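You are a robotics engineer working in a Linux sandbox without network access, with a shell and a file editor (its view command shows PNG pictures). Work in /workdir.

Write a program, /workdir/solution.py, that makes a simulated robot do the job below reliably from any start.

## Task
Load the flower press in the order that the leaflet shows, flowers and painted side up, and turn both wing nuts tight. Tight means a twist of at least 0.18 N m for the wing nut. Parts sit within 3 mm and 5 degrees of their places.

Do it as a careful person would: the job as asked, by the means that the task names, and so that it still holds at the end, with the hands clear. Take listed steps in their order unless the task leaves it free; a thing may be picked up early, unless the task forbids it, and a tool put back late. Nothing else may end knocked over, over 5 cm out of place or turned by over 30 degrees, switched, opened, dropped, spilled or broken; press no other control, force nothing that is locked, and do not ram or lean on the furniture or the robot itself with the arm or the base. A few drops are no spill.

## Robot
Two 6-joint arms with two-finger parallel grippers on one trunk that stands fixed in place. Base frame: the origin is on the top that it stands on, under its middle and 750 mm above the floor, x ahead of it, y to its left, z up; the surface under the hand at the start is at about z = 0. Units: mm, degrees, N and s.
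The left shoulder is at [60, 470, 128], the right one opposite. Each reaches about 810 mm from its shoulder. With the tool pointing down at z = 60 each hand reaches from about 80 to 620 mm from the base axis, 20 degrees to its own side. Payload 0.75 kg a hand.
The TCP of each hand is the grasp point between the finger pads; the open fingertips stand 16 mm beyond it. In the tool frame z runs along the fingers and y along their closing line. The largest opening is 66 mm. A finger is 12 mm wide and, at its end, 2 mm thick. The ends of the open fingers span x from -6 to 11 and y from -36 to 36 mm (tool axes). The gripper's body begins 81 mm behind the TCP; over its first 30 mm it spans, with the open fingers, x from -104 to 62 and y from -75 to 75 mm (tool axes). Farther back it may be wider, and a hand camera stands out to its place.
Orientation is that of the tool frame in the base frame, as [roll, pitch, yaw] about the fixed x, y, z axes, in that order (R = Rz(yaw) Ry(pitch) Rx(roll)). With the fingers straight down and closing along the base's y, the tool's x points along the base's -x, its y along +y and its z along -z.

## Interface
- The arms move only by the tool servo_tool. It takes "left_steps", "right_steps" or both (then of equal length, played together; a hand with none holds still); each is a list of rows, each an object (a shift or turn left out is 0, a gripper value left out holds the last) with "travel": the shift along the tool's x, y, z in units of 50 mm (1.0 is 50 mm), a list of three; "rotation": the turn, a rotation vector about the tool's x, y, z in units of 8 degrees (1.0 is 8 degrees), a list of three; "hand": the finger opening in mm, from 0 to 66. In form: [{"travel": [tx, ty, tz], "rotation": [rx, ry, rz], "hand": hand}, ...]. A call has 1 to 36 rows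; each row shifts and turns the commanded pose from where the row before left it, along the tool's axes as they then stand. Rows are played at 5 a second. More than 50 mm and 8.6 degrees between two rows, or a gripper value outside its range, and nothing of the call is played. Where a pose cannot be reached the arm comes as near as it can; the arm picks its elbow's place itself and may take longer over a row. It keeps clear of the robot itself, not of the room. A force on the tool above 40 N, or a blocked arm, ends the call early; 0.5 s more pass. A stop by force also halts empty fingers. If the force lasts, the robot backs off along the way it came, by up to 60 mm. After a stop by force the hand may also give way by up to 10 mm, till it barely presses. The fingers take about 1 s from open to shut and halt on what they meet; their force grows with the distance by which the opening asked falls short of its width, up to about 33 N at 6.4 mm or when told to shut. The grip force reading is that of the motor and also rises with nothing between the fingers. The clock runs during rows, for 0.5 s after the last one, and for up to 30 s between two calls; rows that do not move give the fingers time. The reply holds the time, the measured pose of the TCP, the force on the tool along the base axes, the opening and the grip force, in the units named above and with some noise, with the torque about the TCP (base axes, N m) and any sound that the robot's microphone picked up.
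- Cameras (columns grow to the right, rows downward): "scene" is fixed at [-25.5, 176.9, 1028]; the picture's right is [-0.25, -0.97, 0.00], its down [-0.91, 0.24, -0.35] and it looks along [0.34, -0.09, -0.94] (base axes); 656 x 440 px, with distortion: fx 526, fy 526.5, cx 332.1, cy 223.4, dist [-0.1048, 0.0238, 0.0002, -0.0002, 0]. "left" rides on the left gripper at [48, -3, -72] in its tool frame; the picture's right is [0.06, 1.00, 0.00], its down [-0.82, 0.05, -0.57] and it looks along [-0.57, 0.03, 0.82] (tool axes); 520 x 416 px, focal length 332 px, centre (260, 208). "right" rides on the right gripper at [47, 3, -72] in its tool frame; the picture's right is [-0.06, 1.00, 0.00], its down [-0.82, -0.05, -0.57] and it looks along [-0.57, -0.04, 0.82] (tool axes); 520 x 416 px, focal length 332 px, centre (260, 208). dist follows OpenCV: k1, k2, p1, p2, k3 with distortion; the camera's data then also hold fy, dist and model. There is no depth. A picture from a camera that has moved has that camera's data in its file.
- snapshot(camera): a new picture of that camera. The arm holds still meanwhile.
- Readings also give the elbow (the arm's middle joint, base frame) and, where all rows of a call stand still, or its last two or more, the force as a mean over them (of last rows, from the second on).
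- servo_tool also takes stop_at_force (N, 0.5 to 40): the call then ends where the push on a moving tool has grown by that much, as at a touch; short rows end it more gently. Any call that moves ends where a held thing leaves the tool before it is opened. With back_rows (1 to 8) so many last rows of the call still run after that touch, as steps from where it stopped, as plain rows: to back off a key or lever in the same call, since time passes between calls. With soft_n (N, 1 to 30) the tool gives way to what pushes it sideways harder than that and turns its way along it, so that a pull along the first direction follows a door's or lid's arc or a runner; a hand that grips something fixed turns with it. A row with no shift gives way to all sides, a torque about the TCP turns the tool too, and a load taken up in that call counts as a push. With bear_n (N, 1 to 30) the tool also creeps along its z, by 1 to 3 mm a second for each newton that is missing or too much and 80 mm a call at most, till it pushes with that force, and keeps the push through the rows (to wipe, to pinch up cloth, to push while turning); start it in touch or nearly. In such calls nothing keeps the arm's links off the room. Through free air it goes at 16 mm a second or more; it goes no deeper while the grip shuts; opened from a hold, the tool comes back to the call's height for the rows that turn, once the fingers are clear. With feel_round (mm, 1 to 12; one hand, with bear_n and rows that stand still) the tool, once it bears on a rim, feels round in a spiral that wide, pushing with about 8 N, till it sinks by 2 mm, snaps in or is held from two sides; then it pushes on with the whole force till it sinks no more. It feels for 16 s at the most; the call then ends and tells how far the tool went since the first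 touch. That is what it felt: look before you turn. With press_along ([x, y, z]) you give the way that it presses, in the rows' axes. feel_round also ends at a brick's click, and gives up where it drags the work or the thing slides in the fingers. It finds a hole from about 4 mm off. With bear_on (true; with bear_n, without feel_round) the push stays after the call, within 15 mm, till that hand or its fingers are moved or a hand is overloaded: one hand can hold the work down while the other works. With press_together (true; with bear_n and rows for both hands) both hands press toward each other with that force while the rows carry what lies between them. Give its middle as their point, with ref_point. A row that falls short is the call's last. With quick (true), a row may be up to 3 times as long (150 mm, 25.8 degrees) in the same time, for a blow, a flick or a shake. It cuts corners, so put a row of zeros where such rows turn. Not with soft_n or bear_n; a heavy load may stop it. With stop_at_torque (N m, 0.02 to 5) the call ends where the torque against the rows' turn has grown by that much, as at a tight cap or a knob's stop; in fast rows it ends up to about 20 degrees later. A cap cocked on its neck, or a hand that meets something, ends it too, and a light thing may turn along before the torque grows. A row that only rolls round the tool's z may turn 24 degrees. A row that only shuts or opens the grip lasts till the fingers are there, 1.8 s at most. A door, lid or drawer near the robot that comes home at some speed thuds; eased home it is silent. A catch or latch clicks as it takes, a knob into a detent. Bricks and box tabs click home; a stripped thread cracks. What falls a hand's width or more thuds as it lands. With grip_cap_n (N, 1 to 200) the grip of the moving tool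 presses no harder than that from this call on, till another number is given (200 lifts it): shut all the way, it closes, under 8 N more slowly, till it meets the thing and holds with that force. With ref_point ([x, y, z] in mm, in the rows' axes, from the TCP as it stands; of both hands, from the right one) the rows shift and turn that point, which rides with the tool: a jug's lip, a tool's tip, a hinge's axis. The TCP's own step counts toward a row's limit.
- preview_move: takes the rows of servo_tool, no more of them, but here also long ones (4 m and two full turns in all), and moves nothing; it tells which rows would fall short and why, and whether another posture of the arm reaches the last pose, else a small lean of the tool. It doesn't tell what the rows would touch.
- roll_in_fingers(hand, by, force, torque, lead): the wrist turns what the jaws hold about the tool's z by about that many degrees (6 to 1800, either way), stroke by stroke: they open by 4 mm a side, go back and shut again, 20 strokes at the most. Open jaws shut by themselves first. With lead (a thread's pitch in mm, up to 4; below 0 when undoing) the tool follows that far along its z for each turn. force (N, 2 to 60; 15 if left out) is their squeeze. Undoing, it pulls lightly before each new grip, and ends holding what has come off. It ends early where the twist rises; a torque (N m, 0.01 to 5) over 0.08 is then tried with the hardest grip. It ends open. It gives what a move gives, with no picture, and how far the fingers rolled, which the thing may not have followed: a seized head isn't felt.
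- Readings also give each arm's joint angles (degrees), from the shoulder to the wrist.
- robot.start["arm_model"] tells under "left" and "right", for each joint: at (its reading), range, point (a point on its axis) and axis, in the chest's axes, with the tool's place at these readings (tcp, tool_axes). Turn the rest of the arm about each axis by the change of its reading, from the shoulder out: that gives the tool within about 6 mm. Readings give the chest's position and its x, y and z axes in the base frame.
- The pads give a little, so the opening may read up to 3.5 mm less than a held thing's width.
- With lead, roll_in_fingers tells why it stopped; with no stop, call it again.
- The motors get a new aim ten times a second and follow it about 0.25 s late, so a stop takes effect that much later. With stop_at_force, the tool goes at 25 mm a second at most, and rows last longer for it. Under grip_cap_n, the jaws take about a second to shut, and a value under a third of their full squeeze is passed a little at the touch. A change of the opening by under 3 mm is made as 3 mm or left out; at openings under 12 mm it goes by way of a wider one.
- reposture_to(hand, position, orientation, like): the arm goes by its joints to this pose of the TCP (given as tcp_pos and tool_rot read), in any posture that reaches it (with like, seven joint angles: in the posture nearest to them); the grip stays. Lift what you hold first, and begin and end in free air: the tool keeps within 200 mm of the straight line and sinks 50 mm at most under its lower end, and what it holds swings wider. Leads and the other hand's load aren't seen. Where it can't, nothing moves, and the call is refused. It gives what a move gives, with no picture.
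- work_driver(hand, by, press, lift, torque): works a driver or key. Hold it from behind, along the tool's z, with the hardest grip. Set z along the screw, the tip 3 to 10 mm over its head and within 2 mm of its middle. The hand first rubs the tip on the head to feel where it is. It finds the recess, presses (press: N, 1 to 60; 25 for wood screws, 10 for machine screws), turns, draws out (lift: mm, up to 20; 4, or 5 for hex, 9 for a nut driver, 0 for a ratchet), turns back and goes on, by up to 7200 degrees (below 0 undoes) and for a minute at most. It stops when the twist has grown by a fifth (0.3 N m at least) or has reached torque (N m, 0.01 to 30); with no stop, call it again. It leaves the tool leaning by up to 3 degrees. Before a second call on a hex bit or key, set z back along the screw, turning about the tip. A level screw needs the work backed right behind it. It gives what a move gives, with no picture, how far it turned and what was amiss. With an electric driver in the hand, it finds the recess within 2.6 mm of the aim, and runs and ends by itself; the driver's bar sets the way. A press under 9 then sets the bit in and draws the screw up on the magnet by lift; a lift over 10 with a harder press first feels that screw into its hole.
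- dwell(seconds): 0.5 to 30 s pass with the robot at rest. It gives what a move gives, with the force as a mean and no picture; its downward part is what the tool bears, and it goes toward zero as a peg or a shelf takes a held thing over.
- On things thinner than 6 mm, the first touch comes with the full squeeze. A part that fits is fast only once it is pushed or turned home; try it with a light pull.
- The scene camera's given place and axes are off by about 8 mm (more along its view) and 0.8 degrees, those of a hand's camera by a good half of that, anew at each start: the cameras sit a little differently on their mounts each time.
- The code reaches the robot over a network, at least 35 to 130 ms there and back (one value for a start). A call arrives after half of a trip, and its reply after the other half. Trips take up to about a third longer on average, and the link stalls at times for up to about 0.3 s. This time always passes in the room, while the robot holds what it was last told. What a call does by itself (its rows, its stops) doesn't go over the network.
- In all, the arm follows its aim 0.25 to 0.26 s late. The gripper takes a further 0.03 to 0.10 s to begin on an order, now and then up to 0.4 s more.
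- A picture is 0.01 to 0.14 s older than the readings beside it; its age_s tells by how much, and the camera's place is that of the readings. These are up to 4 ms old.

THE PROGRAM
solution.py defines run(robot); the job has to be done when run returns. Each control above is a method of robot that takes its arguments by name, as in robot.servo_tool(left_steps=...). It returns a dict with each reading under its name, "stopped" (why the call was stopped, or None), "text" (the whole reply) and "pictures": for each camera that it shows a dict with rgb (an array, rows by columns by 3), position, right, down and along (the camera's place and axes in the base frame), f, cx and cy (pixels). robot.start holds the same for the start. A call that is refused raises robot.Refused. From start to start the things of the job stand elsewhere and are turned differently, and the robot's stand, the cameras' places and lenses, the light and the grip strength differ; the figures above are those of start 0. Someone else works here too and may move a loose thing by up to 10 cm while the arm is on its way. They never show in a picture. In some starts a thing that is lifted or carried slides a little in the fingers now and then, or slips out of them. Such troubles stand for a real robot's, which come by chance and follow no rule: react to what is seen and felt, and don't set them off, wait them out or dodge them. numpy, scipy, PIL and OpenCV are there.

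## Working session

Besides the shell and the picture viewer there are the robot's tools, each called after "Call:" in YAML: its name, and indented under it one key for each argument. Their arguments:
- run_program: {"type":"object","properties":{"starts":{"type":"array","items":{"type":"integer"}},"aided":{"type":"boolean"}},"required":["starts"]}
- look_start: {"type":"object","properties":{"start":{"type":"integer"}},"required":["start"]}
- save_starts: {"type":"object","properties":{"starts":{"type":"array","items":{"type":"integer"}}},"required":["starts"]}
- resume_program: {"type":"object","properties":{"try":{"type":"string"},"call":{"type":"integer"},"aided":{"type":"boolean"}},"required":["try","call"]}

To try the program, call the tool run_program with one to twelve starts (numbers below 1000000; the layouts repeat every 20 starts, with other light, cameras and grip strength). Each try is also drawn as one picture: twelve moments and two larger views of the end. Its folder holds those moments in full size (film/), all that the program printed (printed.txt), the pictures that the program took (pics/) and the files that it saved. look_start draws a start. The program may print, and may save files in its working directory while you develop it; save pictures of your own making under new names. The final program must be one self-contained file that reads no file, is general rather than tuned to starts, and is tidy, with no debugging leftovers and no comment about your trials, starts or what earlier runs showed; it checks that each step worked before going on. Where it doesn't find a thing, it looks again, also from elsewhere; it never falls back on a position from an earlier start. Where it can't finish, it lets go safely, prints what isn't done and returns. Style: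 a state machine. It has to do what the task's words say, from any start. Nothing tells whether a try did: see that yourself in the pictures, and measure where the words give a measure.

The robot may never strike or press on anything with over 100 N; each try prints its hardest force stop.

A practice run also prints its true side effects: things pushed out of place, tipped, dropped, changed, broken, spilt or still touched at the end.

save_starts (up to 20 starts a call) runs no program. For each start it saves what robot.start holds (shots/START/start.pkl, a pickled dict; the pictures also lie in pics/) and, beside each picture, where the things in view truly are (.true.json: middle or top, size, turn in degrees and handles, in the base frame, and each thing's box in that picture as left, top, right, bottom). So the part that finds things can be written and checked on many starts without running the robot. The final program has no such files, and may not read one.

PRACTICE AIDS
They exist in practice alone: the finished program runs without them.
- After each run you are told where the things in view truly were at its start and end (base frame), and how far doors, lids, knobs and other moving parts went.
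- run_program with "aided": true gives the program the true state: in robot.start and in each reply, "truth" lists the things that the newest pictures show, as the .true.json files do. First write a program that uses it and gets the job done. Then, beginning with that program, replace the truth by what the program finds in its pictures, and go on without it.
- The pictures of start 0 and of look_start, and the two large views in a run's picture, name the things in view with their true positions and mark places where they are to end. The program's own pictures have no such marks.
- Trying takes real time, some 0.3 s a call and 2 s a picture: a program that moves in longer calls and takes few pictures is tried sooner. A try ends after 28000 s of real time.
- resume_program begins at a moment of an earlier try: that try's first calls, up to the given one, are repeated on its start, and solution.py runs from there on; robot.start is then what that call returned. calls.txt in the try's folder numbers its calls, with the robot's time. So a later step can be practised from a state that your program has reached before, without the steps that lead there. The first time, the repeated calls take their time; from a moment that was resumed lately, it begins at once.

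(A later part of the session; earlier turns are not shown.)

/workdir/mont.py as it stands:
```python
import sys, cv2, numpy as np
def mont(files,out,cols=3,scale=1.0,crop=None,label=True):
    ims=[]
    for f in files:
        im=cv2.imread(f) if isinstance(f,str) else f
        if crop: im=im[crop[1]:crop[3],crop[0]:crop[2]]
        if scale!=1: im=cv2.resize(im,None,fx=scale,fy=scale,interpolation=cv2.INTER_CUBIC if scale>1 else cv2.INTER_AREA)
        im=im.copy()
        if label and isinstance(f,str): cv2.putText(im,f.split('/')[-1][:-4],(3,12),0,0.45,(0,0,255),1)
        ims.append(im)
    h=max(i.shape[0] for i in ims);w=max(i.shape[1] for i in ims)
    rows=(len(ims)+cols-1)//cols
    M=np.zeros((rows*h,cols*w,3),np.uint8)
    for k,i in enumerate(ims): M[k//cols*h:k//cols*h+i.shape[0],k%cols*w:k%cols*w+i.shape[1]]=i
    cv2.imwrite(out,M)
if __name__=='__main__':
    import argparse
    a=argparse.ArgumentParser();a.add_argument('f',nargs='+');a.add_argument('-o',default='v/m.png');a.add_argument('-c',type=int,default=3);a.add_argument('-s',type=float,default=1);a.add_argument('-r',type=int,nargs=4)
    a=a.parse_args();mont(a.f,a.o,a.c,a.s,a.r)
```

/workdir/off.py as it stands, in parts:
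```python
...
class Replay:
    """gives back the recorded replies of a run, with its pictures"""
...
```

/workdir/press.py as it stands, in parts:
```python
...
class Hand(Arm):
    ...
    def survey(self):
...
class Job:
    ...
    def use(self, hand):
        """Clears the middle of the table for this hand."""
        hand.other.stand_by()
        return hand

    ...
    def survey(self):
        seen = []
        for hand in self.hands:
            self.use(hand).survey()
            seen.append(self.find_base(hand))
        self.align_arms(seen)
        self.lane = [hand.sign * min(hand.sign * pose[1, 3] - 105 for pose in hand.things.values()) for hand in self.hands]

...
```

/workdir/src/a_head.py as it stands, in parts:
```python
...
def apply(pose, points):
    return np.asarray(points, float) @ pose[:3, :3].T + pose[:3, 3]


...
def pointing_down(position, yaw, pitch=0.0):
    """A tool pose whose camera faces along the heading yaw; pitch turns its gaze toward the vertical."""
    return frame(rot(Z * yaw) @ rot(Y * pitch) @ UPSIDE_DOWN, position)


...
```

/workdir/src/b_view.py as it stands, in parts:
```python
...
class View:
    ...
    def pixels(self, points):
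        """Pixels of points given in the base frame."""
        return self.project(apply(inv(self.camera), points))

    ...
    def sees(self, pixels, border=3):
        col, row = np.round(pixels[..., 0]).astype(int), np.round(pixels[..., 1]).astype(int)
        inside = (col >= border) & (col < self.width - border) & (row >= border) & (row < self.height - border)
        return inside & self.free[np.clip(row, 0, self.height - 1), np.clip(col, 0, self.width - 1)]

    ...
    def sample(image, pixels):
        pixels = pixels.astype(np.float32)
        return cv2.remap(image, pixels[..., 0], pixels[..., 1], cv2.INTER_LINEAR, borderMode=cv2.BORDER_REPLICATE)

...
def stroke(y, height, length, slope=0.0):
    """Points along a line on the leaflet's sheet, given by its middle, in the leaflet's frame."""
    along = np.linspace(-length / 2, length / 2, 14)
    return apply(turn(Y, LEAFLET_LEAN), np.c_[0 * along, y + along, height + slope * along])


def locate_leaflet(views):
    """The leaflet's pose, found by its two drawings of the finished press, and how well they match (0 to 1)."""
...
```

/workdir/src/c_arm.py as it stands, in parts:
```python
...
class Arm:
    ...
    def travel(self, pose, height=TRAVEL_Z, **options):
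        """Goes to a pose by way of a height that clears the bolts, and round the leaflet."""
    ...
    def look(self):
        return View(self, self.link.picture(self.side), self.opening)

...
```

```bash
cd /workdir && cat src/e_job.py src/f_plates.py src/g_nuts.py
```

```text
# ---------------------------------------------------------------- the job

def trailing(base, end, targets, steps=12):
    """The ways (x, y, heading) that the base takes when one bolt is dragged straight to each of the targets."""
    lever = end * HOLE_X
    bolt = apply(base, X * lever)[:2]
    step, yaw, path = (targets - bolt) / steps, np.full(len(targets), np.radians(heading(base))), []
    for count in range(1, steps + 1):
        yaw = yaw + (np.cos(yaw) * step[:, 1] - np.sin(yaw) * step[:, 0]) * lever / (BASE_GYRATION ** 2 + lever ** 2)
        path.append(np.c_[bolt + count * step - lever * np.c_[np.cos(yaw), np.sin(yaw)], np.degrees(yaw)])


class Job:
    def __init__(self, robot):
        self.link = Link(robot)
        self.left = Hand(self.link, "left", ["card"])
        self.right = Hand(self.link, "right", ["lavender", "fern", "daisy", "board"])
        self.hands = [self.left, self.right]
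        self.left.other, self.right.other = self.right, self.left
        self.base = self.home = None
        self.stack, self.covered = 0.0, [0.0, 0.0]

    def use(self, hand):
        """Clears the middle of the table for this hand."""
        hand.other.stand_by()
        return hand

    # The base

    def base_in(self, view, search=True):
        """Finds the base in a view and keeps its pose; returns the fit, or None."""
        outline, fit = base_outline(self.stack, self.covered), None
        if view and self.base is not None:
            fit = view.locate(outline, self.base, 10, 6)
        if view and not (fit and fit.good(0.66)):
            fit = view.base(self.stack, self.covered) if search else None
        if fit:
            self.base = levelled(fit.pose, BASE_TOP, 0.0 if self.base is None else heading(self.base))
        return fit

    def find_base(self, hand):
        self.use(hand)
        spots = [(315, 0, 0), (315, -70, 30), (315, 70, -30), (230, 0, -50), (400, 0, 0)]
        for x, y, swing in ([] if self.base is None else [(*self.base[:2, 3], 0)]) + spots:
            if self.base_in(hand.view_from((x, y, 15), hand.outward((x, y)) + swing, 310)):
                return self.base
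        raise Trouble("the base is not to be seen")

    def align_arms(self, seen):
        """Turns each arm's picture of the table about its first joint till both agree on the base."""
        def residuals(angles):
            a, b = (hand.swivelled(angle) @ pose for hand, angle, pose in zip(self.hands, angles, seen))
            return np.r_[(a - b)[:2, 3], wrap(heading(a) - heading(b), 180) / 0.3, angles / 2]

        for hand, angle, pose in zip(self.hands, gauss_newton(residuals, np.zeros(2), 2)[0], seen):
            hand.errors[0] += angle
            hand.things = {name: hand.swivelled(angle) @ place for name, place in hand.things.items()}
            self.base = levelled(hand.swivelled(angle) @ pose, BASE_TOP, heading(self.base))

    def survey(self):
        seen = []
        for hand in self.hands:
            self.use(hand).survey()
            seen.append(self.find_base(hand))
        self.align_arms(seen)
        self.lane = [hand.sign * min(hand.sign * pose[1, 3] - 105 for pose in hand.things.values()) for hand in self.hands]

    def plan_drag(self):
        """The hand, the bolt and the base's way that bring it nearest to the work place, clear of the trays."""
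        grid, plans = np.arange(-120, 121, 4.0), []
        for hand, end in itertools.product(self.hands, (1, -1)):
            bolt, shoulder = apply(self.base, X * end * HOLE_X)[:2], hand.chain.shoulder[:2]
            if np.linalg.norm(bolt - shoulder) < 565:
                targets = bolt + np.array([(x, y) for x in grid for y in grid])
                path = trailing(self.base, end, targets[np.linalg.norm(targets - shoulder, axis=1) < 560])
                x, y, yaw = path.transpose(2, 0, 1)
                half = BASE_LENGTH / 2 * abs(np.sin(np.radians(yaw))) + BASE_WIDTH / 2 * abs(np.cos(np.radians(yaw)))
                over = np.maximum(y + half - self.lane[0], self.lane[1] - y + half).clip(0) + (WORK_X - 40 - x).clip(0)
                cost = ((x[-1] - WORK_X) ** 2 + y[-1] ** 2 + (1.7 * wrap(yaw[-1], 180)) ** 2
                        + (20 * (over - over[0].min()).clip(0).max(0)) ** 2 + 0.01 * np.linalg.norm(bolt - shoulder))
                plans.append((cost.min(), hand, end, path[:, cost.argmin()]))
        if not plans:
            raise Trouble("the base is out of reach")
        return min(plans, key=lambda plan: plan[0])[1:]

    def base_at_work(self, slack=1.0):
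        return apart(self.base, shift(WORK_X)) < 13 * slack and abs(wrap(heading(self.base), 180)) < 9 * slack

    def drag_base(self):
        hand, end, path = self.plan_drag()
        self.use(hand)
        bolt = apply(self.base, [end * HOLE_X, 0, self.stack + self.covered[end < 0] + TIP_Z + 6])
        grasp = pointing_down(bolt, hand.outward(bolt)) @ shift(-TIP_X)
        hand.travel(grasp, step=25, hand=40.0)
        if hand.grip(0) > 2:
            hand.move(*(flat(x, y, BASE_TOP, yaw) @ inv(self.base) @ grasp for x, y, yaw in path), step=12)
            self.base = flat(*path[-1, :2], BASE_TOP, path[-1, 2])
        hand.grip(40)
        hand.travel(shift(z=TRAVEL_Z - hand.pose[2, 3]) @ hand.pose, hand=OPEN)
        self.find_base(hand)

    def study_base(self):
        """Calibrates both arms on the base, and learns how to turn the watcher's sight of it into the worker's."""
        near, aside = {}, {}
        for hand in self.hands:
            self.use(hand)
            name, middle, yaw = ("base", len(hand.sightings)), self.base[:3, 3], wrap(heading(self.base), 180)
            views = [hand.view_from(middle, yaw - hand.sign * swing, 240, 15) for swing in (180, 90)]
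            for back in (100, 60):
                hand.travel(pointing_down((middle[0] - back, middle[1], TRAVEL_Z), yaw), rest=3)
                views.append(hand.look())
            hand.stand_by()
            views.append(hand.look())
            hand.doubt = 3.0
            fits = [self.base_in(view, search=False) for view in views]
            if not all(fits[2:]):
                raise Trouble("the base is not where it was")
            for view, fit in zip(views, fits):
                if fit:
                    hand.note(view, name, BASE_TOP, fit)
            hand.calibrate()
            hand.doubt = 1.0
            near[hand], aside[hand] = views[2:4], views[4]
        self.align_arms([self.sight(near[hand]) for hand in self.hands])
        for hand in self.hands:
            hand.hearsay = self.sight(near[hand]) @ inv(self.sight([aside[hand.other]]))

    def sight(self, views):
        """The base's pose as a mean over views that show it."""
        poses = [self.base for view in views if self.base_in(view, search=False)]
        if not poses:
            raise Trouble("the base is not where it was")
        return flat(*np.mean([pose[:3, 3] for pose in poses], 0), heading(poses[0]) + np.mean(
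            [wrap(heading(pose) - heading(poses[0])) for pose in poses]))

    def watch(self, hand):
        """The base's pose for a working hand, as the other hand sees it; its x axis points away from the robot."""
        self.watched = hand.other.look()
        return levelled(hand.hearsay @ self.sight([self.watched]), BASE_TOP, 0)

    # Plates

    def find_plate(self, hand, kind):
        """The pose of a loose plate of this kind, measured from close by."""
        name = min((name for name in hand.things if name[0] == kind), key=lambda name: hand.things[name][0, 3])
        pose = hand.things.pop(name)
        pose = levelled(pose, pose[2, 3], -hand.sign * 90)
        view = hand.view_from(pose[:3, 3], heading(pose), 200)
        fit = view.locate(plate_outline(kind), pose, 8, 6)
        if not fit.good(0.7):
            raise Trouble(f"the {kind} is not where it was")
        return levelled(fit.pose, pose[2, 3], heading(pose))

    def pick_plate(self, hand, kind):
        plate = self.find_plate(hand, kind)
        grasp = pointing_down((*plate[:2, 3], TRAY_FLOOR + TIP_Z), heading(plate)) @ shift(-TIP_X)
        hand.move(shift(z=30) @ grasp, step=25)
        hand.hover(shift(z=1) @ grasp, (3, 2, 2), 1.0, rounds=3)
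        held = inv(hand.pose) @ plate
        if abs(hand.grip(0, 20) - PLATE_WIDTH + 1) > 3:
            raise Trouble(f"the {kind} was missed")
        hand.move(shift(z=TRAVEL_Z - grasp[2, 3]) @ grasp)
        return frame(UPSIDE_DOWN, held[:3, 3] * [1, 0, 1])

    def thread(self, hand, kind, held, end=0):
        """Brings a held part down over the bolt at one end (1 or -1), or a plate over both (0)."""
        height = BOLT_TOP + THICKNESS[kind]
        holes = [0 * X] if end else [X * HOLE_X, -X * HOLE_X]
        spread = (0.7, 0.7, 4, 0.7, 3, 0.1) if end else (3, 0.7, 4, 0.5, 3, 0.7)
        hand.travel(levelled(self.base, height + 20, 0) @ shift(end * HOLE_X) @ inv(held), height=110, rest=2)
        for x, y in ((0, 0), (0, 0), (-1.2, 0), (1.2, 0), (0, 1), (0, -1), (-2.2, 0), (2.2, 0)):
            held = hand.look().held(kind, held, spread).pose
            about = rotvec(frame(UPSIDE_DOWN) @ held)
            level = frame(UPSIDE_DOWN @ rot(about * [0, 0.7 * (abs(about[1]) > 6), 1]), held[:3, 3])
            on_tips = self.watch(hand) @ shift(end * HOLE_X + 0.5 + x, y, height - BASE_TOP) @ inv(level)
            command = hand.hover(shift(z=6) @ on_tips, (1.0, 1.0, 5), 0 if end else 1.2, rounds=6)
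            self.hook("hover", hand, on_tips, held)
            command = hand.sink(command, (hand.pose - on_tips)[2, 3] + (7 if kind == "washer" else 11), quiver=1.3)
            spread = (2, 0.7, 4, 0.7, 12, 0.1) if end else spread
            fit = hand.look().held(kind, held, spread)
            sunk = height - apply(hand.pose @ fit.pose, holes)[:, 2]
            self.hook("end", hand, on_tips, sunk, fit)
            if sunk.min() > 3.5:
                return on_tips
            hand.rise(command, 20)
        raise Trouble(f"the {kind} does not go onto the bolts")

    def release(self, hand, on_tips, level, opening):
        """Lowers the fingertips along the bolts to this height, lets go and rises."""
        low = shift(z=level + TIP_Z - on_tips[2, 3]) @ on_tips
        hand.move(low, step=8)
        hand.grip(opening)
        hand.move(shift(z=TRAVEL_Z - low[2, 3]) @ low)

    def lay_plate(self, kind):
        hand = self.use(self.left if kind == "card" else self.right)
        on_tips = self.thread(hand, kind, self.pick_plate(hand, kind))
        self.release(hand, on_tips, BASE_TOP + self.stack - 1, OPEN)
        self.stack += THICKNESS[kind]
        hand.stand_by()
        view = hand.look()
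        self.base_in(view)
        self.hook("laid", hand, view, kind)

    # Spacers and washers

    def find_ring(self, hand, kind):
        """The pose of a loose spacer or washer, measured from two sides, and a view of it from above."""
        for x, y in ((320, 410), (450, 400), (320, 280), (480, 250), (200, 280), (320, 130), (330, 540)):
            spot = np.array([x, hand.sign * y, 15])
            view = hand.view_from(spot, hand.outward(spot), 270)
            for rough in sorted(view.rings(kind, 15) if view else [], key=lambda fit: -fit.share):
                if rough.good(0.55, 25):
                    spot = rough.pose[:3, 3]
                    views = [hand.view_from(spot, hand.outward(spot), 170, pitch) for pitch in (-5, 20)]
                    near = [fit.pose for fit in views[-1].rings(kind, 15) if apart(fit.pose, rough.pose) < 12]
                    if near:
                        fit = triangulate(views, ring_outline(kind), shift(*near[0][:3, 3]), (5, 5, 5, 1, 1, 0.1), (9, 6, 4, 3, 3))
                        self.hook("ring", hand, fit, views, kind)
                        if fit.good(0.75, 70):
                            return shift(*fit.pose[:3, 3]), views[-1]
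        raise Trouble(f"no loose {kind} is to be seen")

    def pick_ring(self, hand, kind):
        ring, view = self.find_ring(hand, kind)
        radius, outward = RING_RADIUS[kind], hand.outward(ring[:3, 3])
        swing = min(range(-90, 91, 15), key=lambda swing: abs(swing) / 600
                    + view.clutter(shift(z=-5) @ ring @ turn(Z, outward + swing), radius + 2))
        floor = max(ring[2, 3] - (13 if kind == "spacer" else 11), -1.0)
        grasp = pointing_down((*ring[:2, 3], floor + TIP_Z), outward + swing) @ shift(-TIP_X)
        hand.travel(shift(z=30) @ grasp, height=70, step=25, hand=2 * radius + 16)
        self.hook("down", hand, hand.touch_down(grasp, 21, (1.5, 2, 5)))
        held = inv(hand.pose) @ ring
        width = hand.grip(0)
        self.hook("gripped", hand, swing, held, width)
        if abs(width - 2 * radius + 1) > 3:
            raise Trouble(f"the {kind} was missed")
        hand.move(shift(z=25) @ grasp, step=10)
        return frame(UPSIDE_DOWN, held[:3, 3] * [1, 0, 1])

    def lay_ring(self, kind, end):
        hand = self.use(self.left if kind == "spacer" else self.right)
        on_tips = self.thread(hand, kind, self.pick_ring(hand, kind), end)
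        self.release(hand, on_tips, BASE_TOP + self.stack + (1 if kind == "spacer" else 5), 36)
        self.covered[end < 0] += THICKNESS[kind]
        self.hook("ringed", hand, kind, end)

    # Wing nuts

    def view_nut(self, hand, spot):
        """The fit of a loose nut near a spot, measured from two sides."""
        views = [hand.view_from(spot, hand.outward(spot), 170, pitch) for pitch in (-10, 22)]
        views = [view for view in views[::-1] if view]
        near = [seen for view in views[:1] for seen in view.brass_spots() if np.linalg.norm((seen - spot)[:2]) < 30]
        fit = locate_nut(views, views[0].nut_guesses(near[0]) if near else [])
        self.hook("nut", hand, fit, views)
        return fit

    def grasp_nut(self, nut, yaw, pitch):
        """The tool pose in which the middle of the pads meets the wing tips, with the fingertips near the floor."""
        pose = pointing_down((0, 0, 0), yaw, pitch)
        if tilt(nut) < 30:
            return shift(*nut[:3, 3] + Z * 4) @ pose
        pad = apply(pointing_down((0, 0, 0), 0, pitch), FINGER)
        lowest = pad[:, 2].argmin()
        level = pad[lowest, 2] + nut[2, 3] - apply(nut, np.vstack(nut_bodies()))[:, 2].min()
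        edges = [np.interp(level, side[:, 2], side[:, 0]) for side in (pad[lowest::-1], pad[lowest:])]
        return shift(*nut[:3, 3] - rot(Z * yaw) @ [np.mean(edges), 0, level]) @ pose

    def pick_nut(self, hand, nut, yaw, pitch=0.0):
        """Takes a nut by its wing tips; returns its pose in the tool's frame."""
        grasp = self.grasp_nut(nut, yaw, pitch)
        hand.travel(shift(z=25) @ grasp, height=70, step=25, hand=56.0, rest=2)
        view = hand.look()
        fit = view.fit(nut_outline, inv(view.camera) @ nut, (4, 4, 4, 3, 3, 3), (14, 9, 6, 4, 3, 2))
        self.hook("before", hand, view, fit, nut)
        if fit.good(0.6, 25):
            move = shift(*(view.camera @ fit.pose - nut)[:3, 3])
            nut, grasp = move @ nut, move @ grasp
        if tilt(nut) < 30:
            hand.hover(grasp, (1.2, 2, 2))
        else:
            self.hook("down", hand, hand.touch_down(shift(z=-1.5) @ grasp, 18, (1.5, 2, 5)))
        held = inv(hand.pose) @ nut
        width = hand.grip(0)
        self.hook("gripped", hand, pitch, held, width)
        if abs(width - NUT_SPAN + 2) > 4:
            raise Trouble("the wing nut was missed")
        hand.move(shift(z=25) @ grasp, step=10, rest=2)
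        view = hand.look()
        fit = view.held("nut", shift(y=-held[1, 3]) @ held, (2, 1, 2, 6, 10, 4))
        self.hook("held", hand, view, fit)
        return fit.pose

    def search_nuts(self, hand, count):
        """The poses of this many loose nuts."""
        nuts, tried = [], [apply(self.base, X * end * HOLE_X) for end in (1, -1)]
        for x, y in ((370, -420), (540, -400), (540, -260), (170, -230), (330, -130), (450, -560), (250, -520), (440, 0)):
            view = hand.view_from((x, y, 10), hand.outward((x, y)), 300, 10)
            for spot in view.brass_spots() if view else []:
                if (self.link.clear(spot, 0) and np.linalg.norm((spot - hand.chain.shoulder)[:2]) < 600
                        and all(np.linalg.norm((spot - other)[:2]) > 30 for other in tried)):
                    tried.append(spot)
                    fit = self.view_nut(hand, spot)
                    if fit.good(0.65, 50) and all(apart(fit.pose, nut) > 20 for nut in nuts):
                        nuts.append(fit.pose)
                    if len(nuts) == count:
                        return nuts
        raise Trouble("a wing nut is not to be seen")

    def set_nut_down(self, hand, held, spot):
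        """Stands a held nut on the table if the hand can lean that far; else lays it ready for a leaning grasp."""
        axis = UPSIDE_DOWN @ held[:3, 2]
        lean = np.degrees(np.arctan2(axis[0], axis[2]))
        pitch = np.clip(-lean, -LEAN_CAMERA_DOWN, LEAN_BRACKET_DOWN)
        if abs(lean + pitch) > 24:
            pitch = np.clip(np.sign(lean) * 90 - lean, -30, 30)
        pose = pointing_down((0, 0, 0), 180 * (lean > 0) if abs(lean + pitch) > 24 else 180 * (pitch > 0), pitch)
        tips = np.vstack([(FINGER + Y * NUT_SPAN / 2) * [1, s, 1] for s in (1, -1)])
        lowest = apply(pose, np.vstack([tips, apply(held, np.vstack(nut_bodies()))]))[:, 2].min()
        pose = shift(*(spot - apply(pose, held[:3, 3])[:2]), -1.5 - lowest) @ pose
        hand.travel(shift(z=25) @ pose, height=90)
        self.hook("setdown", hand, lean, pitch, hand.touch_down(pose, 14, (6, 6, 6)))
        hand.grip(56)
        hand.move(shift(z=30) @ pose, step=10)

    def take_nut(self, hand, nut):
        """Picks a nut up, leaning toward its wings if it lies ready for that; returns its pose in the tool's frame."""
        spot = nut[:3, 3]
        if nut[0, 2] < -0.75 and min(apart(nut, shift(*place)) for place in PARKING) < 35:
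            return self.pick_nut(hand, nut, along_wings(nut, 0), -min(LEAN_CAMERA_DOWN, tilt(nut) - 38))
        yaws = [along_wings(nut, hand.outward(spot) + swing) for swing in (0, 75, -75)]
        for pitch, yaw in itertools.product((0, -8, 8, -16, 16), yaws):
            grasp = self.grasp_nut(nut, yaw, pitch)
            if hand.reaches(grasp) and hand.reaches(shift(z=25) @ grasp):
                return self.pick_nut(hand, nut, yaw, pitch)
        raise Trouble("a wing nut lies out of reach")

    def stand_up(self, hand, nut, place):
        """Brings a nut to a place till it stands upright; returns its pose."""
        for _ in range(6):
            if tilt(nut) < 8:
                return nut
            self.set_nut_down(hand, self.take_nut(hand, nut), np.array(place))
            fit = self.view_nut(hand, np.r_[place, 8])
            if not fit.good(0.65, 50):
                break
            nut = fit.pose
        raise Trouble("a wing nut does not stand up")

    def hold_press(self, hand, end):
        """Presses the closed fingertips onto the corner of the base at this end."""
        corner = apply(levelled(self.base, BASE_TOP, 0), [end * 95, hand.sign * 32, 0])
        pose = shift(*corner) @ pointing_down((0, 0, 0), heading(levelled(self.base, 0, 0)) - hand.sign * 90, -35) @ shift(*-FINGER[2])
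        hand.travel(shift(0, hand.sign * 30, 60) @ pose, height=70, hand=0.0)
        command = hand.hover(shift(z=8) @ pose, (2, 2, 4))
        self.pressing = hand.sink(command, 22, rows=6)
        self.hook("pressing", hand, pose)

    def nut_on(self, hand, bolt):
        """Looks from above at the nut on a bolt; returns its pose."""
        hand.travel(pointing_down((*bolt[:2], BOLT_TOP + 45), hand.outward(bolt)), hand=50.0, rest=2)
        view = hand.look()
        guesses = [flat(*bolt[:2], z, yaw) for yaw in range(0, 180, 12) for z in (BOLT_TOP + 5, BOLT_TOP + 10)]
        fits = [triangulate([view], nut_outline, pose, (2, 2, 2, 0.5, 0.5, 8), (9, 6, 4, 3, 2)) for pose in guesses]
        fit = max(fits, key=lambda fit: fit.share)
        self.hook("nut", hand, fit, [view])
        if not fit.good(0.6, 25):
            raise Trouble("there is no nut on the bolt")
        return fit.pose

    def meet_nut(self, hand, nut):
        """Lines the open fingers up with the wing tips of a nut on its bolt; returns the nut's pose."""
        for _ in range(3):
            held = inv(hand.pose) @ levelled(nut, nut[2, 3], heading(hand.pose) + 180)
            if np.hypot(*held[:2, 3]) > 2.6 or abs(held[2, 3] - 4) > 3.5:
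                first = hand.outward(nut[:3, 3]) + 60
                grasp = pointing_down(nut[:3, 3] + Z * 3, heading(levelled(nut, 0, first)))
                if held[2, 3] > 15:
                    hand.move(shift(z=hand.pose[2, 3] - grasp[2, 3]) @ grasp)
                hand.hover(grasp, (1.2, 1.2, 2.2))
                held = inv(hand.pose) @ levelled(nut, nut[2, 3], heading(grasp))
            view = hand.look()
            fit = view.held("nut", held, (2, 2, 1.5, 1, 1, 8))
            self.hook("meet", hand, view, fit)
            if not fit.good(0.6, 25):
                raise Trouble("the nut is not between the fingers")
            nut = hand.pose @ fit.pose
            if np.hypot(*fit.pose[:2, 3]) < 3.2 and abs(fit.pose[2, 3] - 4) < 4.5:
                return nut
        raise Trouble("the fingers do not line up with the nut")
```

```bash
cd /workdir && cat dev.py hk.py nx.py off.py build.sh solution.py t19.py t18.py; cat exp1.py | head -30
```

```text
"""dev harness: logging, checkpoints, truth"""
import sys, os, pickle, time, copy
sys.path.insert(0,'/workdir')
import numpy as np, cv2
import press as P
from press import *
np.set_printoptions(precision=2,suppress=True,linewidth=170)
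OUT=None
def pr(*a):
    global OUT
    if OUT is None: OUT=open('out.txt','w')
    print(*a,file=OUT,flush=True)
REC=None
def strip(r):
    r=dict(r)
    if 'pictures' in r: r['pictures']={c:{a:b for a,b in p.items() if a!='rgb'} for c,p in r['pictures'].items()}
    return r
def rec(x):
    global REC
    if REC is None: REC=open('rec.pkl','wb')
    pickle.dump(x,REC); REC.flush()
class Wrap:
    """counts calls, keeps newest truth"""
    def __init__(s,robot,n=0):
        s._r=robot; s.start=robot.start; s.Refused=robot.Refused; s.n=n; s.truth=robot.start.get('truth'); s.t=0
        pickle.dump(robot.start,open('start.pkl','wb'))
    def __getattr__(s,name):
        f=getattr(s._r,name)
        def g(**k):
            s.n+=1
            try: r=f(**k)
            except s.Refused as e:
                rec((name,k,'refused '+str(e))); raise
            rec((name,k,strip(r)))
            if r.get('truth'): s.truth=r['truth']
            if 'time_s' in r: s.t=r['time_s']
            return r
        return g
def true(w,word):
    return [(t['centre'],t['yaw'],t['tilt']) for t in (w.truth or []) if word in t['name']]
class Pk(pickle.Pickler):
    def persistent_id(s,o): return 'robot' if isinstance(o,Wrap) else None
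def save(w,obj,name):
    with open(f'ck_{name}.pkl','wb') as f:
        p=Pk(f);p.dump((w.n,obj))
    pr('checkpoint',name,'call',w.n,'t',w.t)
def load(w,path):
    class U(pickle.Unpickler):
        def persistent_load(s,i): return w
    n,obj=U(open(path,'rb')).load()
    if w is not None: w.n=n
    return obj
def draw(v,items,scale=1):
    im=np.clip(v.rgb[...,::-1]*255,0,255).astype(np.uint8)
    im=cv2.resize(im,None,fx=scale,fy=scale,interpolation=cv2.INTER_CUBIC)
    for outline,pose in items:
        _,px,_=v.trace(outline,pose)
        for u in (px+.5)*scale-.5: cv2.circle(im,(int(round(u[0])),int(round(u[1]))),0 if scale==1 else 1,(0,0,255),-1)
    return im
def xyh(p): return np.r_[p[:3,3],heading(p),tilt(p)]
from exp1 import *
import traceback
ORDER=['card','lavender','card','fern','card','daisy','card','board']
def hooks(w,J):
    def hook(what,h,*a):
        if what=='hover':
            on,held=a; pr('  hover',round(w.t),untwist(inv(shift(z=6)@on)@h.pose)[[0,1,2,5]],'held',rd(held))
        elif what=='end':
            on,ends,fit=a; pr('  end',ends,round(fit.share,2),fit.count,rd(fit.pose))
        elif what=='laid':
            v,kind=a
            p=shift(z=J.stack)@J.base
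            f=v.locate(plate_outline(kind),p); 
            pr('laid',kind,round(w.t),untwist(inv(p)@f.pose)[:3],round(f.share,2),f.count,v.plate_kind(p),xyh(J.base))
        elif what=='ring':
            f,vs,kind=a; pr('ring',xyh(f.pose),round(f.share,2),f.count,[t[0] for t in true(w,kind)])
        elif what=='gripped':
            pr('gripped',a[0],a[1][:3,3],a[2])
        elif what=='ringed':
            h.look(); pr('ringed',round(w.t),[t for t in true(w,a[0])],true(w,'base'))
        else: pr(what,round(w.t),*a)
    Job.hook=staticmethod(hook)
def guarded(f):
    def run(robot):
        try: f(robot)
        except Exception: pr(traceback.format_exc())
    return run
def ntrue(w): return true(w,'nut')
def nxy(p): return np.r_[p[:3,3],np.degrees(np.arctan2(p[1,1],p[0,1])),tilt(p),np.degrees(np.arcsin(p[2,1]))]
_hooks=hooks
def hooks(w,J):
    _hooks(w,J); old=Job.hook; n=[0]
    def shot(v,pose,name):
        n[0]+=1; u=np.clip(v.project(pose[:3,3]).astype(int)*2,130,[910,700])
        cv2.imwrite(f'n{n[0]:02d}_{name}.png',draw(v,[(nut_outline,pose)],2)[u[1]-130:u[1]+130,u[0]-130:u[0]+130])
    def hook(what,h,*a):
        if what=='nut':
            f,vs=a
            if f.pose is None: pr('nut none'); return
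            pr('nut',round(w.t),nxy(f.pose),round(f.share,2),f.count,ntrue(w)); shot(vs[0],inv(vs[0].camera)@f.pose,'nut')
        elif what=='before':
            v,f,nut=a; pr(' before',round(w.t),(v.camera@f.pose-nut)[:3,3],round(f.share,2),f.count); shot(v,f.pose,'before')
        elif what=='held':
            v,f=a; pr(' held',round(w.t),rd(f.pose),round(f.share,2),f.count,ntrue(w)); shot(v,inv(h.mount)@f.pose,'held')
        elif what=='meet':
            v,f=a; pr(' meet',round(w.t),'q6',round(h.q[5]),rd(f.pose),round(f.share,2),f.count,(h.pose@f.pose)[:3,3],ntrue(w)[:1],true(w,'base'))
        elif what=='pressing':
            pr('pressing',round(w.t),(h.pose-a[0])[:3,3],J.link.reply[h.side+'_wrist_force'])
        else: old(what,h,*a)
    Job.hook=staticmethod(hook)
from hk import *
def resume(robot,path):
    w=Wrap(robot); J=load(w,path); hooks(w,J)
    J.link.robot=w
    if 'left_tcp_pos' in robot.start: J.link.reply=robot.start
    return w,J
def roll(h,a,n):
    h.aim=h.aim@turn(Z,a)
    return [{'rotation':[0,0,a/n/8]} for _ in range(n)]
import json
def true_leaflet(w):
    for t in w.truth or []:
        if 'leaflet' in t['name']: return flat(*t['centre'][:2],0,t['yaw']+90)
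"""offline helpers"""
import pickle, time, json, glob, numpy as np, cv2
import press as P
from press import *
from dev import load, draw, xyh
from mont import mont
np.set_printoptions(precision=2,suppress=True,linewidth=170)
class FakeRobot:
    def __init__(s,start): s.start=start
def pic(png):
    d=json.load(open(png[:-4]+'.json')); d['rgb']=cv2.imread(png)[...,::-1].copy(); return d
def lview(h,png,opening=66.1):
    p=pic(png); q=h.chain.inverse(camera_pose(p)@inv(h.nominal_mount))
    if q is not None: h.q=q
    return View(h,p,opening)
def last(): return sorted(glob.glob('/workdir/runs/*'))[-1]

class End(BaseException): pass
def records(d):
    out=[]
    with open(d+'/rec.pkl','rb') as f:
        while True:
            try: out.append(pickle.load(f))
            except EOFError: return out
class Replay:
    """gives back the recorded replies of a run, with its pictures"""
    class Refused(Exception): pass
    def __init__(s,d,n0=0):
        s.start=pickle.load(open(d+'/start.pkl','rb')); s.recs=records(d); s.i=0; s.n=n0; s.truth=s.start.get('truth'); s.t=0
        pngs=[p for p in sorted(glob.glob(d+'/pics/*.png'))]
        ns=sum(r[0]=='snapshot' for r in s.recs); s.pngs=pngs[len(pngs)-ns:]; s.k=0
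    def __getattr__(s,name):
        def g(**k):
            if s.i>=len(s.recs): raise End('recording over')
            n,a,r=s.recs[s.i]; s.i+=1; s.n+=1
            if n!=name: raise End(f'diverged at {s.n}: {name} for {n}')
            if isinstance(r,str): raise s.Refused(r)
            if name=='snapshot':
                s.png=s.pngs[s.k]; s.k+=1
                r['pictures'][a['camera']]['rgb']=cv2.imread(s.png)[...,::-1].copy()
            if r.get('truth'): s.truth=r['truth']
            s.t=r.get('time_s',s.t)
            return r
        return g
#!/bin/bash
cd /workdir; cat src/*.py > press.py
import sys; sys.path.insert(0,'/workdir')
from nx import *
@guarded
def run(robot):
    t0=time.time()
    w=Wrap(robot); J=Job(w); hooks(w,J); h=J.use(J.right)
    h.survey(); vs=[]
    for pos,yaw,pitch in (((300,-40,200),0,-45),((300,-40,240),0,-30),((380,-40,170),0,-50),((330,-200,200),25,-45)):
        h.travel(pointing_down(pos,yaw,pitch),rest=2); vs.append(h.look())
        if true_leaflet(w) is not None: J.link.leaflet=true_leaflet(w)
    pickle.dump((J.link.leaflet,[(v.raw,v.camera,v.f,v.centre) for v in vs]),open('leaf.pkl','wb'))
    pr('leaflet',xyh(J.link.leaflet)); J.base=flat(300,0,14,0)
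    nuts=J.search_nuts(h,2); J.nuts=nuts
    save(w,J,'found')
    for nut,place in zip(nuts,PARKING):
        try: J.stand_up(h,nut,place); pr('STANDS',round(w.t))
        except Trouble as e: pr('TROUBLE',e); h.grip(56)
    pr('real',time.time()-t0,time.process_time())
from off import *
from dev import *
import os
os.chdir('v')
for s in (0,13,15):
    w=Replay(f'/workdir/runs/032_start{s}'); J=Job(w); h=J.use(J.right); h.survey(); vs=[]
    for pos,yaw,pitch in (((300,-40,200),0,-45),((300,-40,240),0,-30),((380,-40,170),0,-50),((330,-200,200),25,-45)):
        h.travel(pointing_down(pos,yaw,pitch),rest=2); vs.append(h.look())
    for sel in ([0],[1],[0,3],[0,1,2,3]):
        t=time.time(); L,sc=locate_leaflet([vs[i] for i in sel]); print(s,sel,xyh(L),round(sc,2),round(time.time()-t,1))
    P.DEBUG.clear(); print(read_leaflet(vs,L)); print(np.array(P.DEBUG))
from off import *
ims=[]
for d,L,ks in (('0',flat(537,43.5,0,-1),(1,3)),('15',flat(544,-55,0,-1),(0,1))):
    _,V=pickle.load(open(f'runs/032_start{d}/leaf.pkl','rb'))
    for k in ks:
        raw,cam,f,c=V[k]
        y,s=np.meshgrid(np.arange(220,-220,-.6),np.arange(310,-10,-.6))
        p=apply(inv(cam)@L@turn(Y,28),np.dstack([0*y,y,s])); px=(p[...,:2]/p[...,2:]*f+c).astype(np.float32)
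        im=cv2.remap(raw,px[...,0],px[...,1],cv2.INTER_CUBIC).astype(float); im=np.clip(im/np.percentile(im,85,axis=(0,1))*235,0,255).astype(np.uint8)[...,::-1].copy()
        for yy in range(-200,201,50): cv2.line(im,(int((220-yy)/.6),0),(int((220-yy)/.6),600),(0,0,255),1)
        for ss in range(0,301,50): cv2.line(im,(0,int((310-ss)/.6)),(800,int((310-ss)/.6)),(0,0,255),1)
        ims.append(im)
cv2.imwrite('v/m.png',np.vstack([np.hstack(ims[:2]),np.hstack(ims[2:])]))
from dev import *
def pick(w,J,h,name,force=15,prot=4):
    kind=name[0]; p=h.things[name]; top=p[2,3]
    yaw=-h.sign*90+wrap(heading(p)+h.sign*90,180); p=flat(*p[:3,3],yaw)
    v=h.view_from(p[:3,3],yaw,200,20)
    f=v.locate(plate_outline(kind),p,8,6); pr('plate',xyh(f.pose),f.share,f.count)
    p=levelled(f.pose,top,yaw)
    g=pointing_down(p[:3,3]+Z*(TIP_Z-THICKNESS[kind]-prot),heading(p))@shift(-TIP_X)
    h.move(shift(z=25)@g,step=25)
    t=w.t; ok=h.settle(g,(1,1.2,.6),3); pr('settle',ok,w.t-t,untwist(inv(g)@h.pose))
    rel=inv(h.pose)@p
    pr('grip',h.grip(0,force),J.link.reply[h.side+'_finger_force'],untwist(inv(g)@h.pose))
    h.move(shift(z=TRAVEL_Z-g[2,3])@g,rest=2)
    return rel
def in_hand(h,v,kind,rel,spread=(3,.7,2,.7,2,.7)):
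    prior=inv(h.mount)@rel
    f=v.fit(plate_outline(kind),prior,spread,(12,8,5,3,2,2))
    return h.mount@f.pose,f
def rd(rel): return np.r_[rel[:3,3],rotvec(np.diag([-1.,1,-1])@rel[:3,:3])]
def in_hand2(h,v,kind,rel):
    prior=inv(h.mount)@rel
    f=v.fit(plate_outline(kind),prior,(2,.7,3,.7,2,.7),(5,4,3,2,2))
    return h.mount@f.pose,f
def remeasure(w,J,h,kind,rel,b,verbose=False):
    bs=[]
    for dy in (50,-50):
        above=shift(z=BOLT_TOP-BASE_TOP+THICKNESS[kind]+16)@b
        h.move(above@shift(y=dy)@inv(rel),rest=2)
        v=h.look(); rel,f=in_hand2(h,v,kind,rel)
        pts=v.project(apply(f.pose,[[87,28,0],[-87,28,0],[-87,-28,0],[87,-28,0]]))
```

```bash
cd /workdir && python3 t18.py && cat t16.py && python3 t16.py 2>&1 | head -60
```

```text
import json,glob,numpy as np
for s in range(20):
    T={}
    for f in glob.glob(f'shots/{s}/pics/*.true.json'):
        for t in json.load(open(f))['things']:
            T[(t['name'],tuple(t['centre']))]=t
    out=[]
    for (n,c),t in T.items():
        if 'nut' in n: out.append(f"{c} yaw {t['yaw']} tilt {t['tilt']} d={np.hypot(c[0]-60,c[1]+470):.0f} out={np.degrees(np.arctan2(c[1]+470,c[0]-60)):.0f}")
    tr=[(c,t['yaw']) for (n,c),t in T.items() if 'blotter tray' in n]
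    print(s,' | '.join(out),tr)
0 (356.0, -377.0, 12.0) yaw -28.0 tilt 90 d=310 out=17 | (549.0, -217.0, 6.0) yaw 83.0 tilt 114 d=551 out=27 [((357.0, -255.0, 9.0), -90.0)]
1 (349.0, -449.0, 12.0) yaw 108.0 tilt 90 d=290 out=4 [((351.0, -328.0, 9.0), -90.0)]
2 (406.0, -367.0, 12.0) yaw 71.0 tilt 90 d=361 out=17 | (509.0, -419.0, 6.0) yaw -5.0 tilt 114 d=452 out=6 [((357.0, -255.0, 9.0), -90.0)]
3 (340.0, -445.0, 12.0) yaw 135.0 tilt 90 d=281 out=5 | (533.0, -335.0, 6.0) yaw 9.0 tilt 114 d=492 out=16 [((357.0, -355.0, 9.0), -90.0)]
4 (402.0, -389.0, 12.0) yaw -28.0 tilt 90 d=351 out=13 | (551.0, -210.0, 6.0) yaw 99.0 tilt 114 d=556 out=28 []
5 (377.0, -348.0, 15.0) yaw -10.0 tilt 0 d=340 out=21 [((357.0, -255.0, 9.0), -90.0)]
6 (369.0, -342.0, 15.0) yaw -12.0 tilt 0 d=334 out=23 | (556.0, -272.0, 6.0) yaw -34.0 tilt 114 d=534 out=22 [((352.0, -249.0, 9.0), -92.0)]
7 (390.0, -436.0, 12.0) yaw 94.0 tilt 90 d=332 out=6 | (567.0, -385.0, 6.0) yaw -172.0 tilt 114 d=514 out=10 []
8 (358.0, -415.0, 12.0) yaw 44.0 tilt 90 d=303 out=10 [((357.0, -305.0, 9.0), -90.0)]
9 (378.0, -425.0, 15.0) yaw -11.0 tilt 0 d=321 out=8 | (527.0, -444.0, 8.0) yaw -152.0 tilt 83 d=468 out=3 [((359.0, -331.0, 9.0), -91.0)]
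10 (377.0, -448.0, 15.0) yaw -10.0 tilt 0 d=318 out=4 | (609.0, -418.0, 6.0) yaw 148.0 tilt 114 d=551 out=5 []
11 (400.0, -400.0, 7.0) yaw 180.0 tilt 104 d=347 out=12 | (420.0, -464.0, 7.0) yaw -171.0 tilt 90 d=360 out=1 [((357.0, -255.0, 9.0), -90.0)]
12 (344.0, -503.0, 12.0) yaw -112.0 tilt 19 d=286 out=-7 | (539.0, -329.0, 7.0) yaw -64.0 tilt 90 d=499 out=16 [((357.0, -355.0, 9.0), -90.0)]
13 (396.0, -340.0, 12.0) yaw -171.0 tilt 90 d=360 out=21 | (607.0, -357.0, 6.0) yaw -57.0 tilt 114 d=559 out=12 [((357.0, -255.0, 9.0), -90.0)]
14 (330.0, -481.0, 12.0) yaw -99.0 tilt 90 d=270 out=-2 | (598.0, -316.0, 6.0) yaw 98.0 tilt 114 d=560 out=16 []
15 (360.0, -455.0, 12.0) yaw 111.0 tilt 90 d=300 out=3 | (490.0, -468.0, 12.0) yaw 3.0 tilt 90 d=430 out=0 [((355.0, -362.0, 9.0), -87.0)]
16 (360.0, -397.0, 9.0) yaw 124.0 tilt 75 d=309 out=14 | (425.0, -405.0, 6.0) yaw -176.0 tilt 114 d=371 out=10 [((357.0, -255.0, 9.0), -90.0)]
17 (363.0, -470.0, 12.0) yaw 176.0 tilt 90 d=303 out=0 | (585.0, -318.0, 6.0) yaw 150.0 tilt 114 d=547 out=16 [((358.0, -367.0, 9.0), -89.0)]
18 (377.0, -448.0, 15.0) yaw -10.0 tilt 0 d=318 out=4 | (475.0, -510.0, 6.0) yaw -138.0 tilt 114 d=417 out=-6 []
19 (321.0, -498.0, 10.0) yaw -88.0 tilt 93 d=262 out=-6 | (474.0, -485.0, 12.0) yaw 1.0 tilt 90 d=414 out=-2 []
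```

View /workdir/v/m.png

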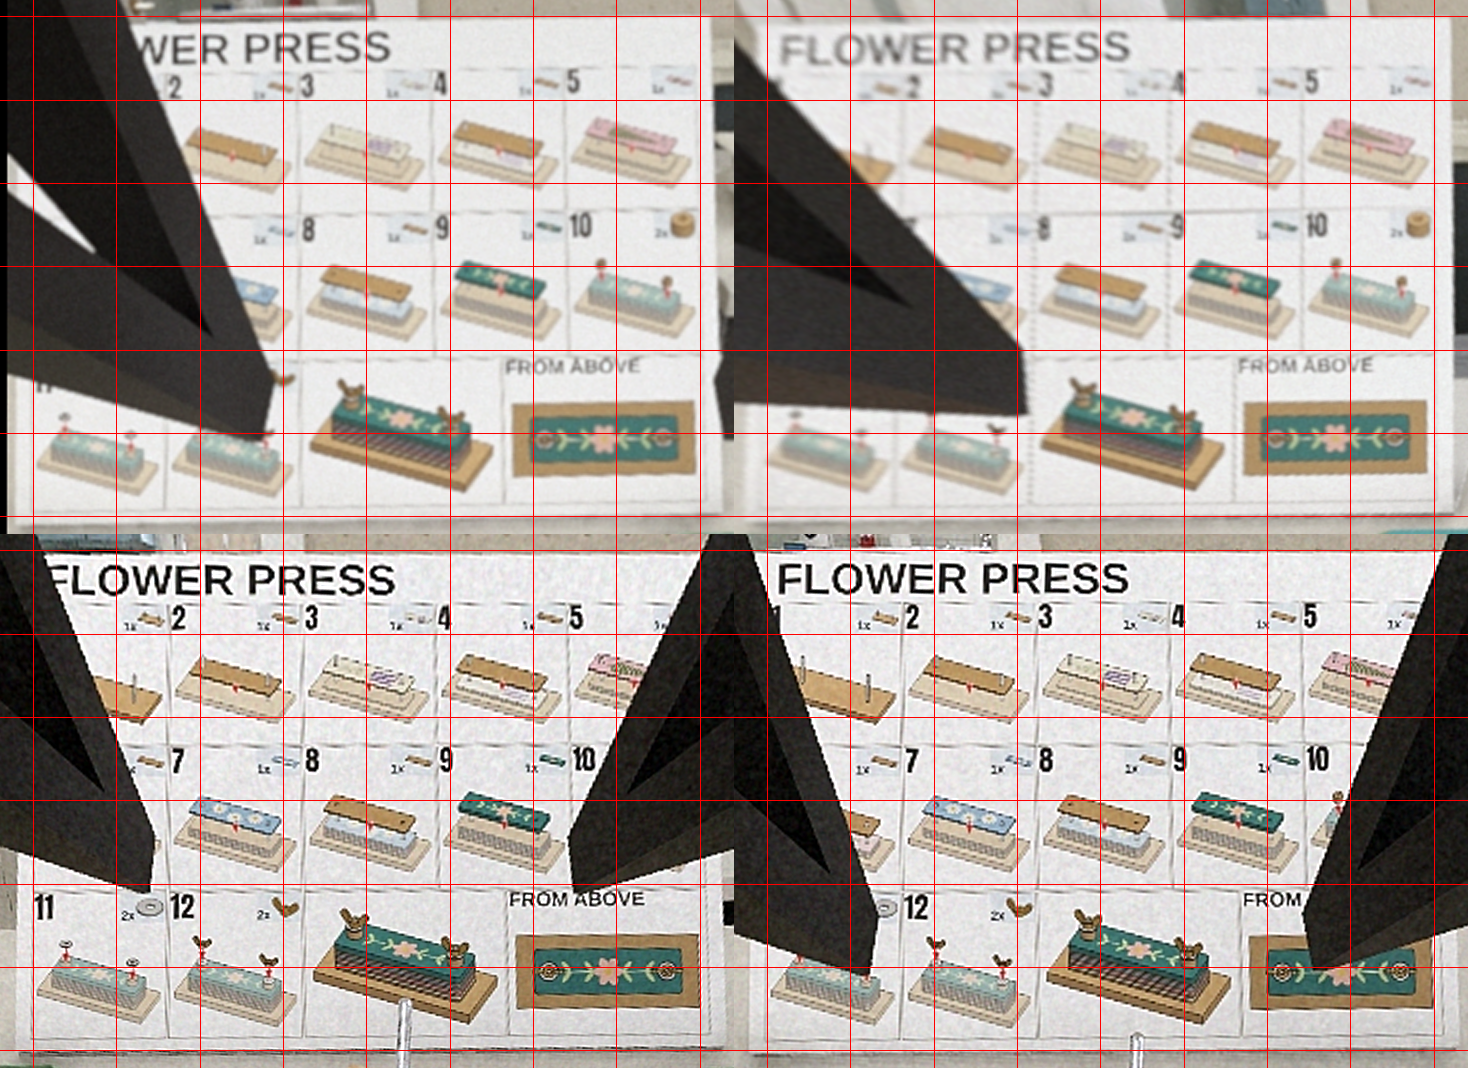

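```bash
cd /workdir && cat > t20.py <<'E'
from off import *
from dev import *
import os
os.chdir('v')
allv={}
for s in (0,13,15):
    w=Replay(f'/workdir/runs/032_start{s}'); J=Job(w); h=J.use(J.right); h.survey(); vs=[]
    for pos,yaw,pitch in (((300,-40,200),0,-45),((300,-40,240),0,-30),((380,-40,170),0,-50),((330,-200,200),25,-45)):
        h.travel(pointing_down(pos,yaw,pitch),rest=2); vs.append(h.look())
    L,sc=locate_leaflet(vs[:1])
    for panel in range(1,9):
        y, height = 161 - 79.5 * (panel % 5), 218 - 85 * (panel // 5)
        pts=np.array([stroke(y,height+up,50,0.25) for up in np.arange(-22,22.1,1.5)])
        for v in vs[:1]+vs[3:]:
            px=v.pixels(apply(L,pts))
            if v.sees(px).all():
                rgb=v.sample(v.rgb,px).reshape(-1,3); rgb=rgb/np.median(rgb[rgb.sum(1)>np.percentile(rgb.sum(1),75)],0)
                r,b=np.log(rgb[:,0]/rgb[:,1]),np.log(rgb[:,2]/rgb[:,1])
                print(s,panel+1,np.array([np.percentile(f,90) for f in (-r,-b,r+b,b-r,r,b)]), np.array([np.percentile(f,97) for f in (r+b,b)]))
E
python3 t20.py
```

```text
0 2 [0.   0.29 0.   0.   0.18 0.  ] [0.01 0.01]
0 3 [0.   0.12 0.01 0.   0.07 0.  ] [0.08 0.01]
0 3 [ 0.    0.12  0.01 -0.    0.07  0.  ] [0.05 0.01]
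0 4 [0.   0.29 0.01 0.   0.17 0.  ] [0.05 0.01]
0 4 [0.   0.27 0.01 0.   0.17 0.  ] [0.05 0.01]
0 5 [0.   0.11 0.12 0.   0.13 0.  ] [0.16 0.01]
0 5 [0.   0.11 0.12 0.   0.14 0.  ] [0.17 0.01]
0 8 [0.02 0.32 0.01 0.04 0.18 0.01] [0.02 0.03]
0 8 [0.02 0.32 0.01 0.03 0.18 0.01] [0.01 0.02]
0 9 [0.31 0.1  0.01 0.26 0.07 0.01] [0.02 0.01]
0 9 [0.31 0.1  0.01 0.25 0.06 0.01] [0.03 0.02]
13 2 [0.   0.34 0.01 0.   0.21 0.  ] [0.02 0.01]
13 3 [0.   0.13 0.01 0.   0.08 0.  ] [0.14 0.02]
13 3 [0.   0.13 0.01 0.   0.08 0.  ] [0.11 0.01]
13 4 [0.   0.33 0.01 0.   0.2  0.  ] [0.06 0.01]
13 4 [0.   0.34 0.01 0.   0.19 0.  ] [0.07 0.01]
13 5 [0.   0.13 0.16 0.   0.16 0.01] [0.19 0.02]
13 5 [0.   0.13 0.15 0.   0.16 0.  ] [0.19 0.01]
13 8 [0.03 0.36 0.   0.05 0.21 0.01] [0.01 0.03]
13 8 [0.02 0.36 0.   0.03 0.21 0.01] [0.01 0.03]
13 9 [ 0.44  0.13  0.    0.37  0.08 -0.  ] [0.02 0.  ]
13 9 [ 0.44  0.13  0.    0.36  0.08 -0.  ] [0.02 0.  ]
15 2 [0.01 0.36 0.01 0.01 0.2  0.  ] [0.03 0.01]
15 2 [0.01 0.37 0.02 0.01 0.2  0.01] [0.03 0.02]
15 3 [0.01 0.14 0.03 0.01 0.09 0.01] [0.17 0.04]
15 3 [0.   0.14 0.03 0.   0.09 0.01] [0.13 0.03]
15 4 [0.   0.35 0.02 0.01 0.2  0.01] [0.06 0.02]
15 4 [0.01 0.37 0.02 0.01 0.2  0.01] [0.06 0.02]
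15 7 [0.12 0.13 0.02 0.2  0.09 0.08] [0.05 0.09]
15 7 [0.11 0.13 0.02 0.18 0.08 0.06] [0.04 0.1 ]
15 8 [0.03 0.37 0.01 0.05 0.21 0.02] [0.04 0.04]
15 8 [0.03 0.39 0.01 0.04 0.2  0.02] [0.04 0.04]
15 9 [ 0.49  0.14  0.    0.43  0.08 -0.  ] [0.03 0.01]
15 9 [ 0.5   0.14  0.    0.44  0.08 -0.01] [0.03 0.01]
```

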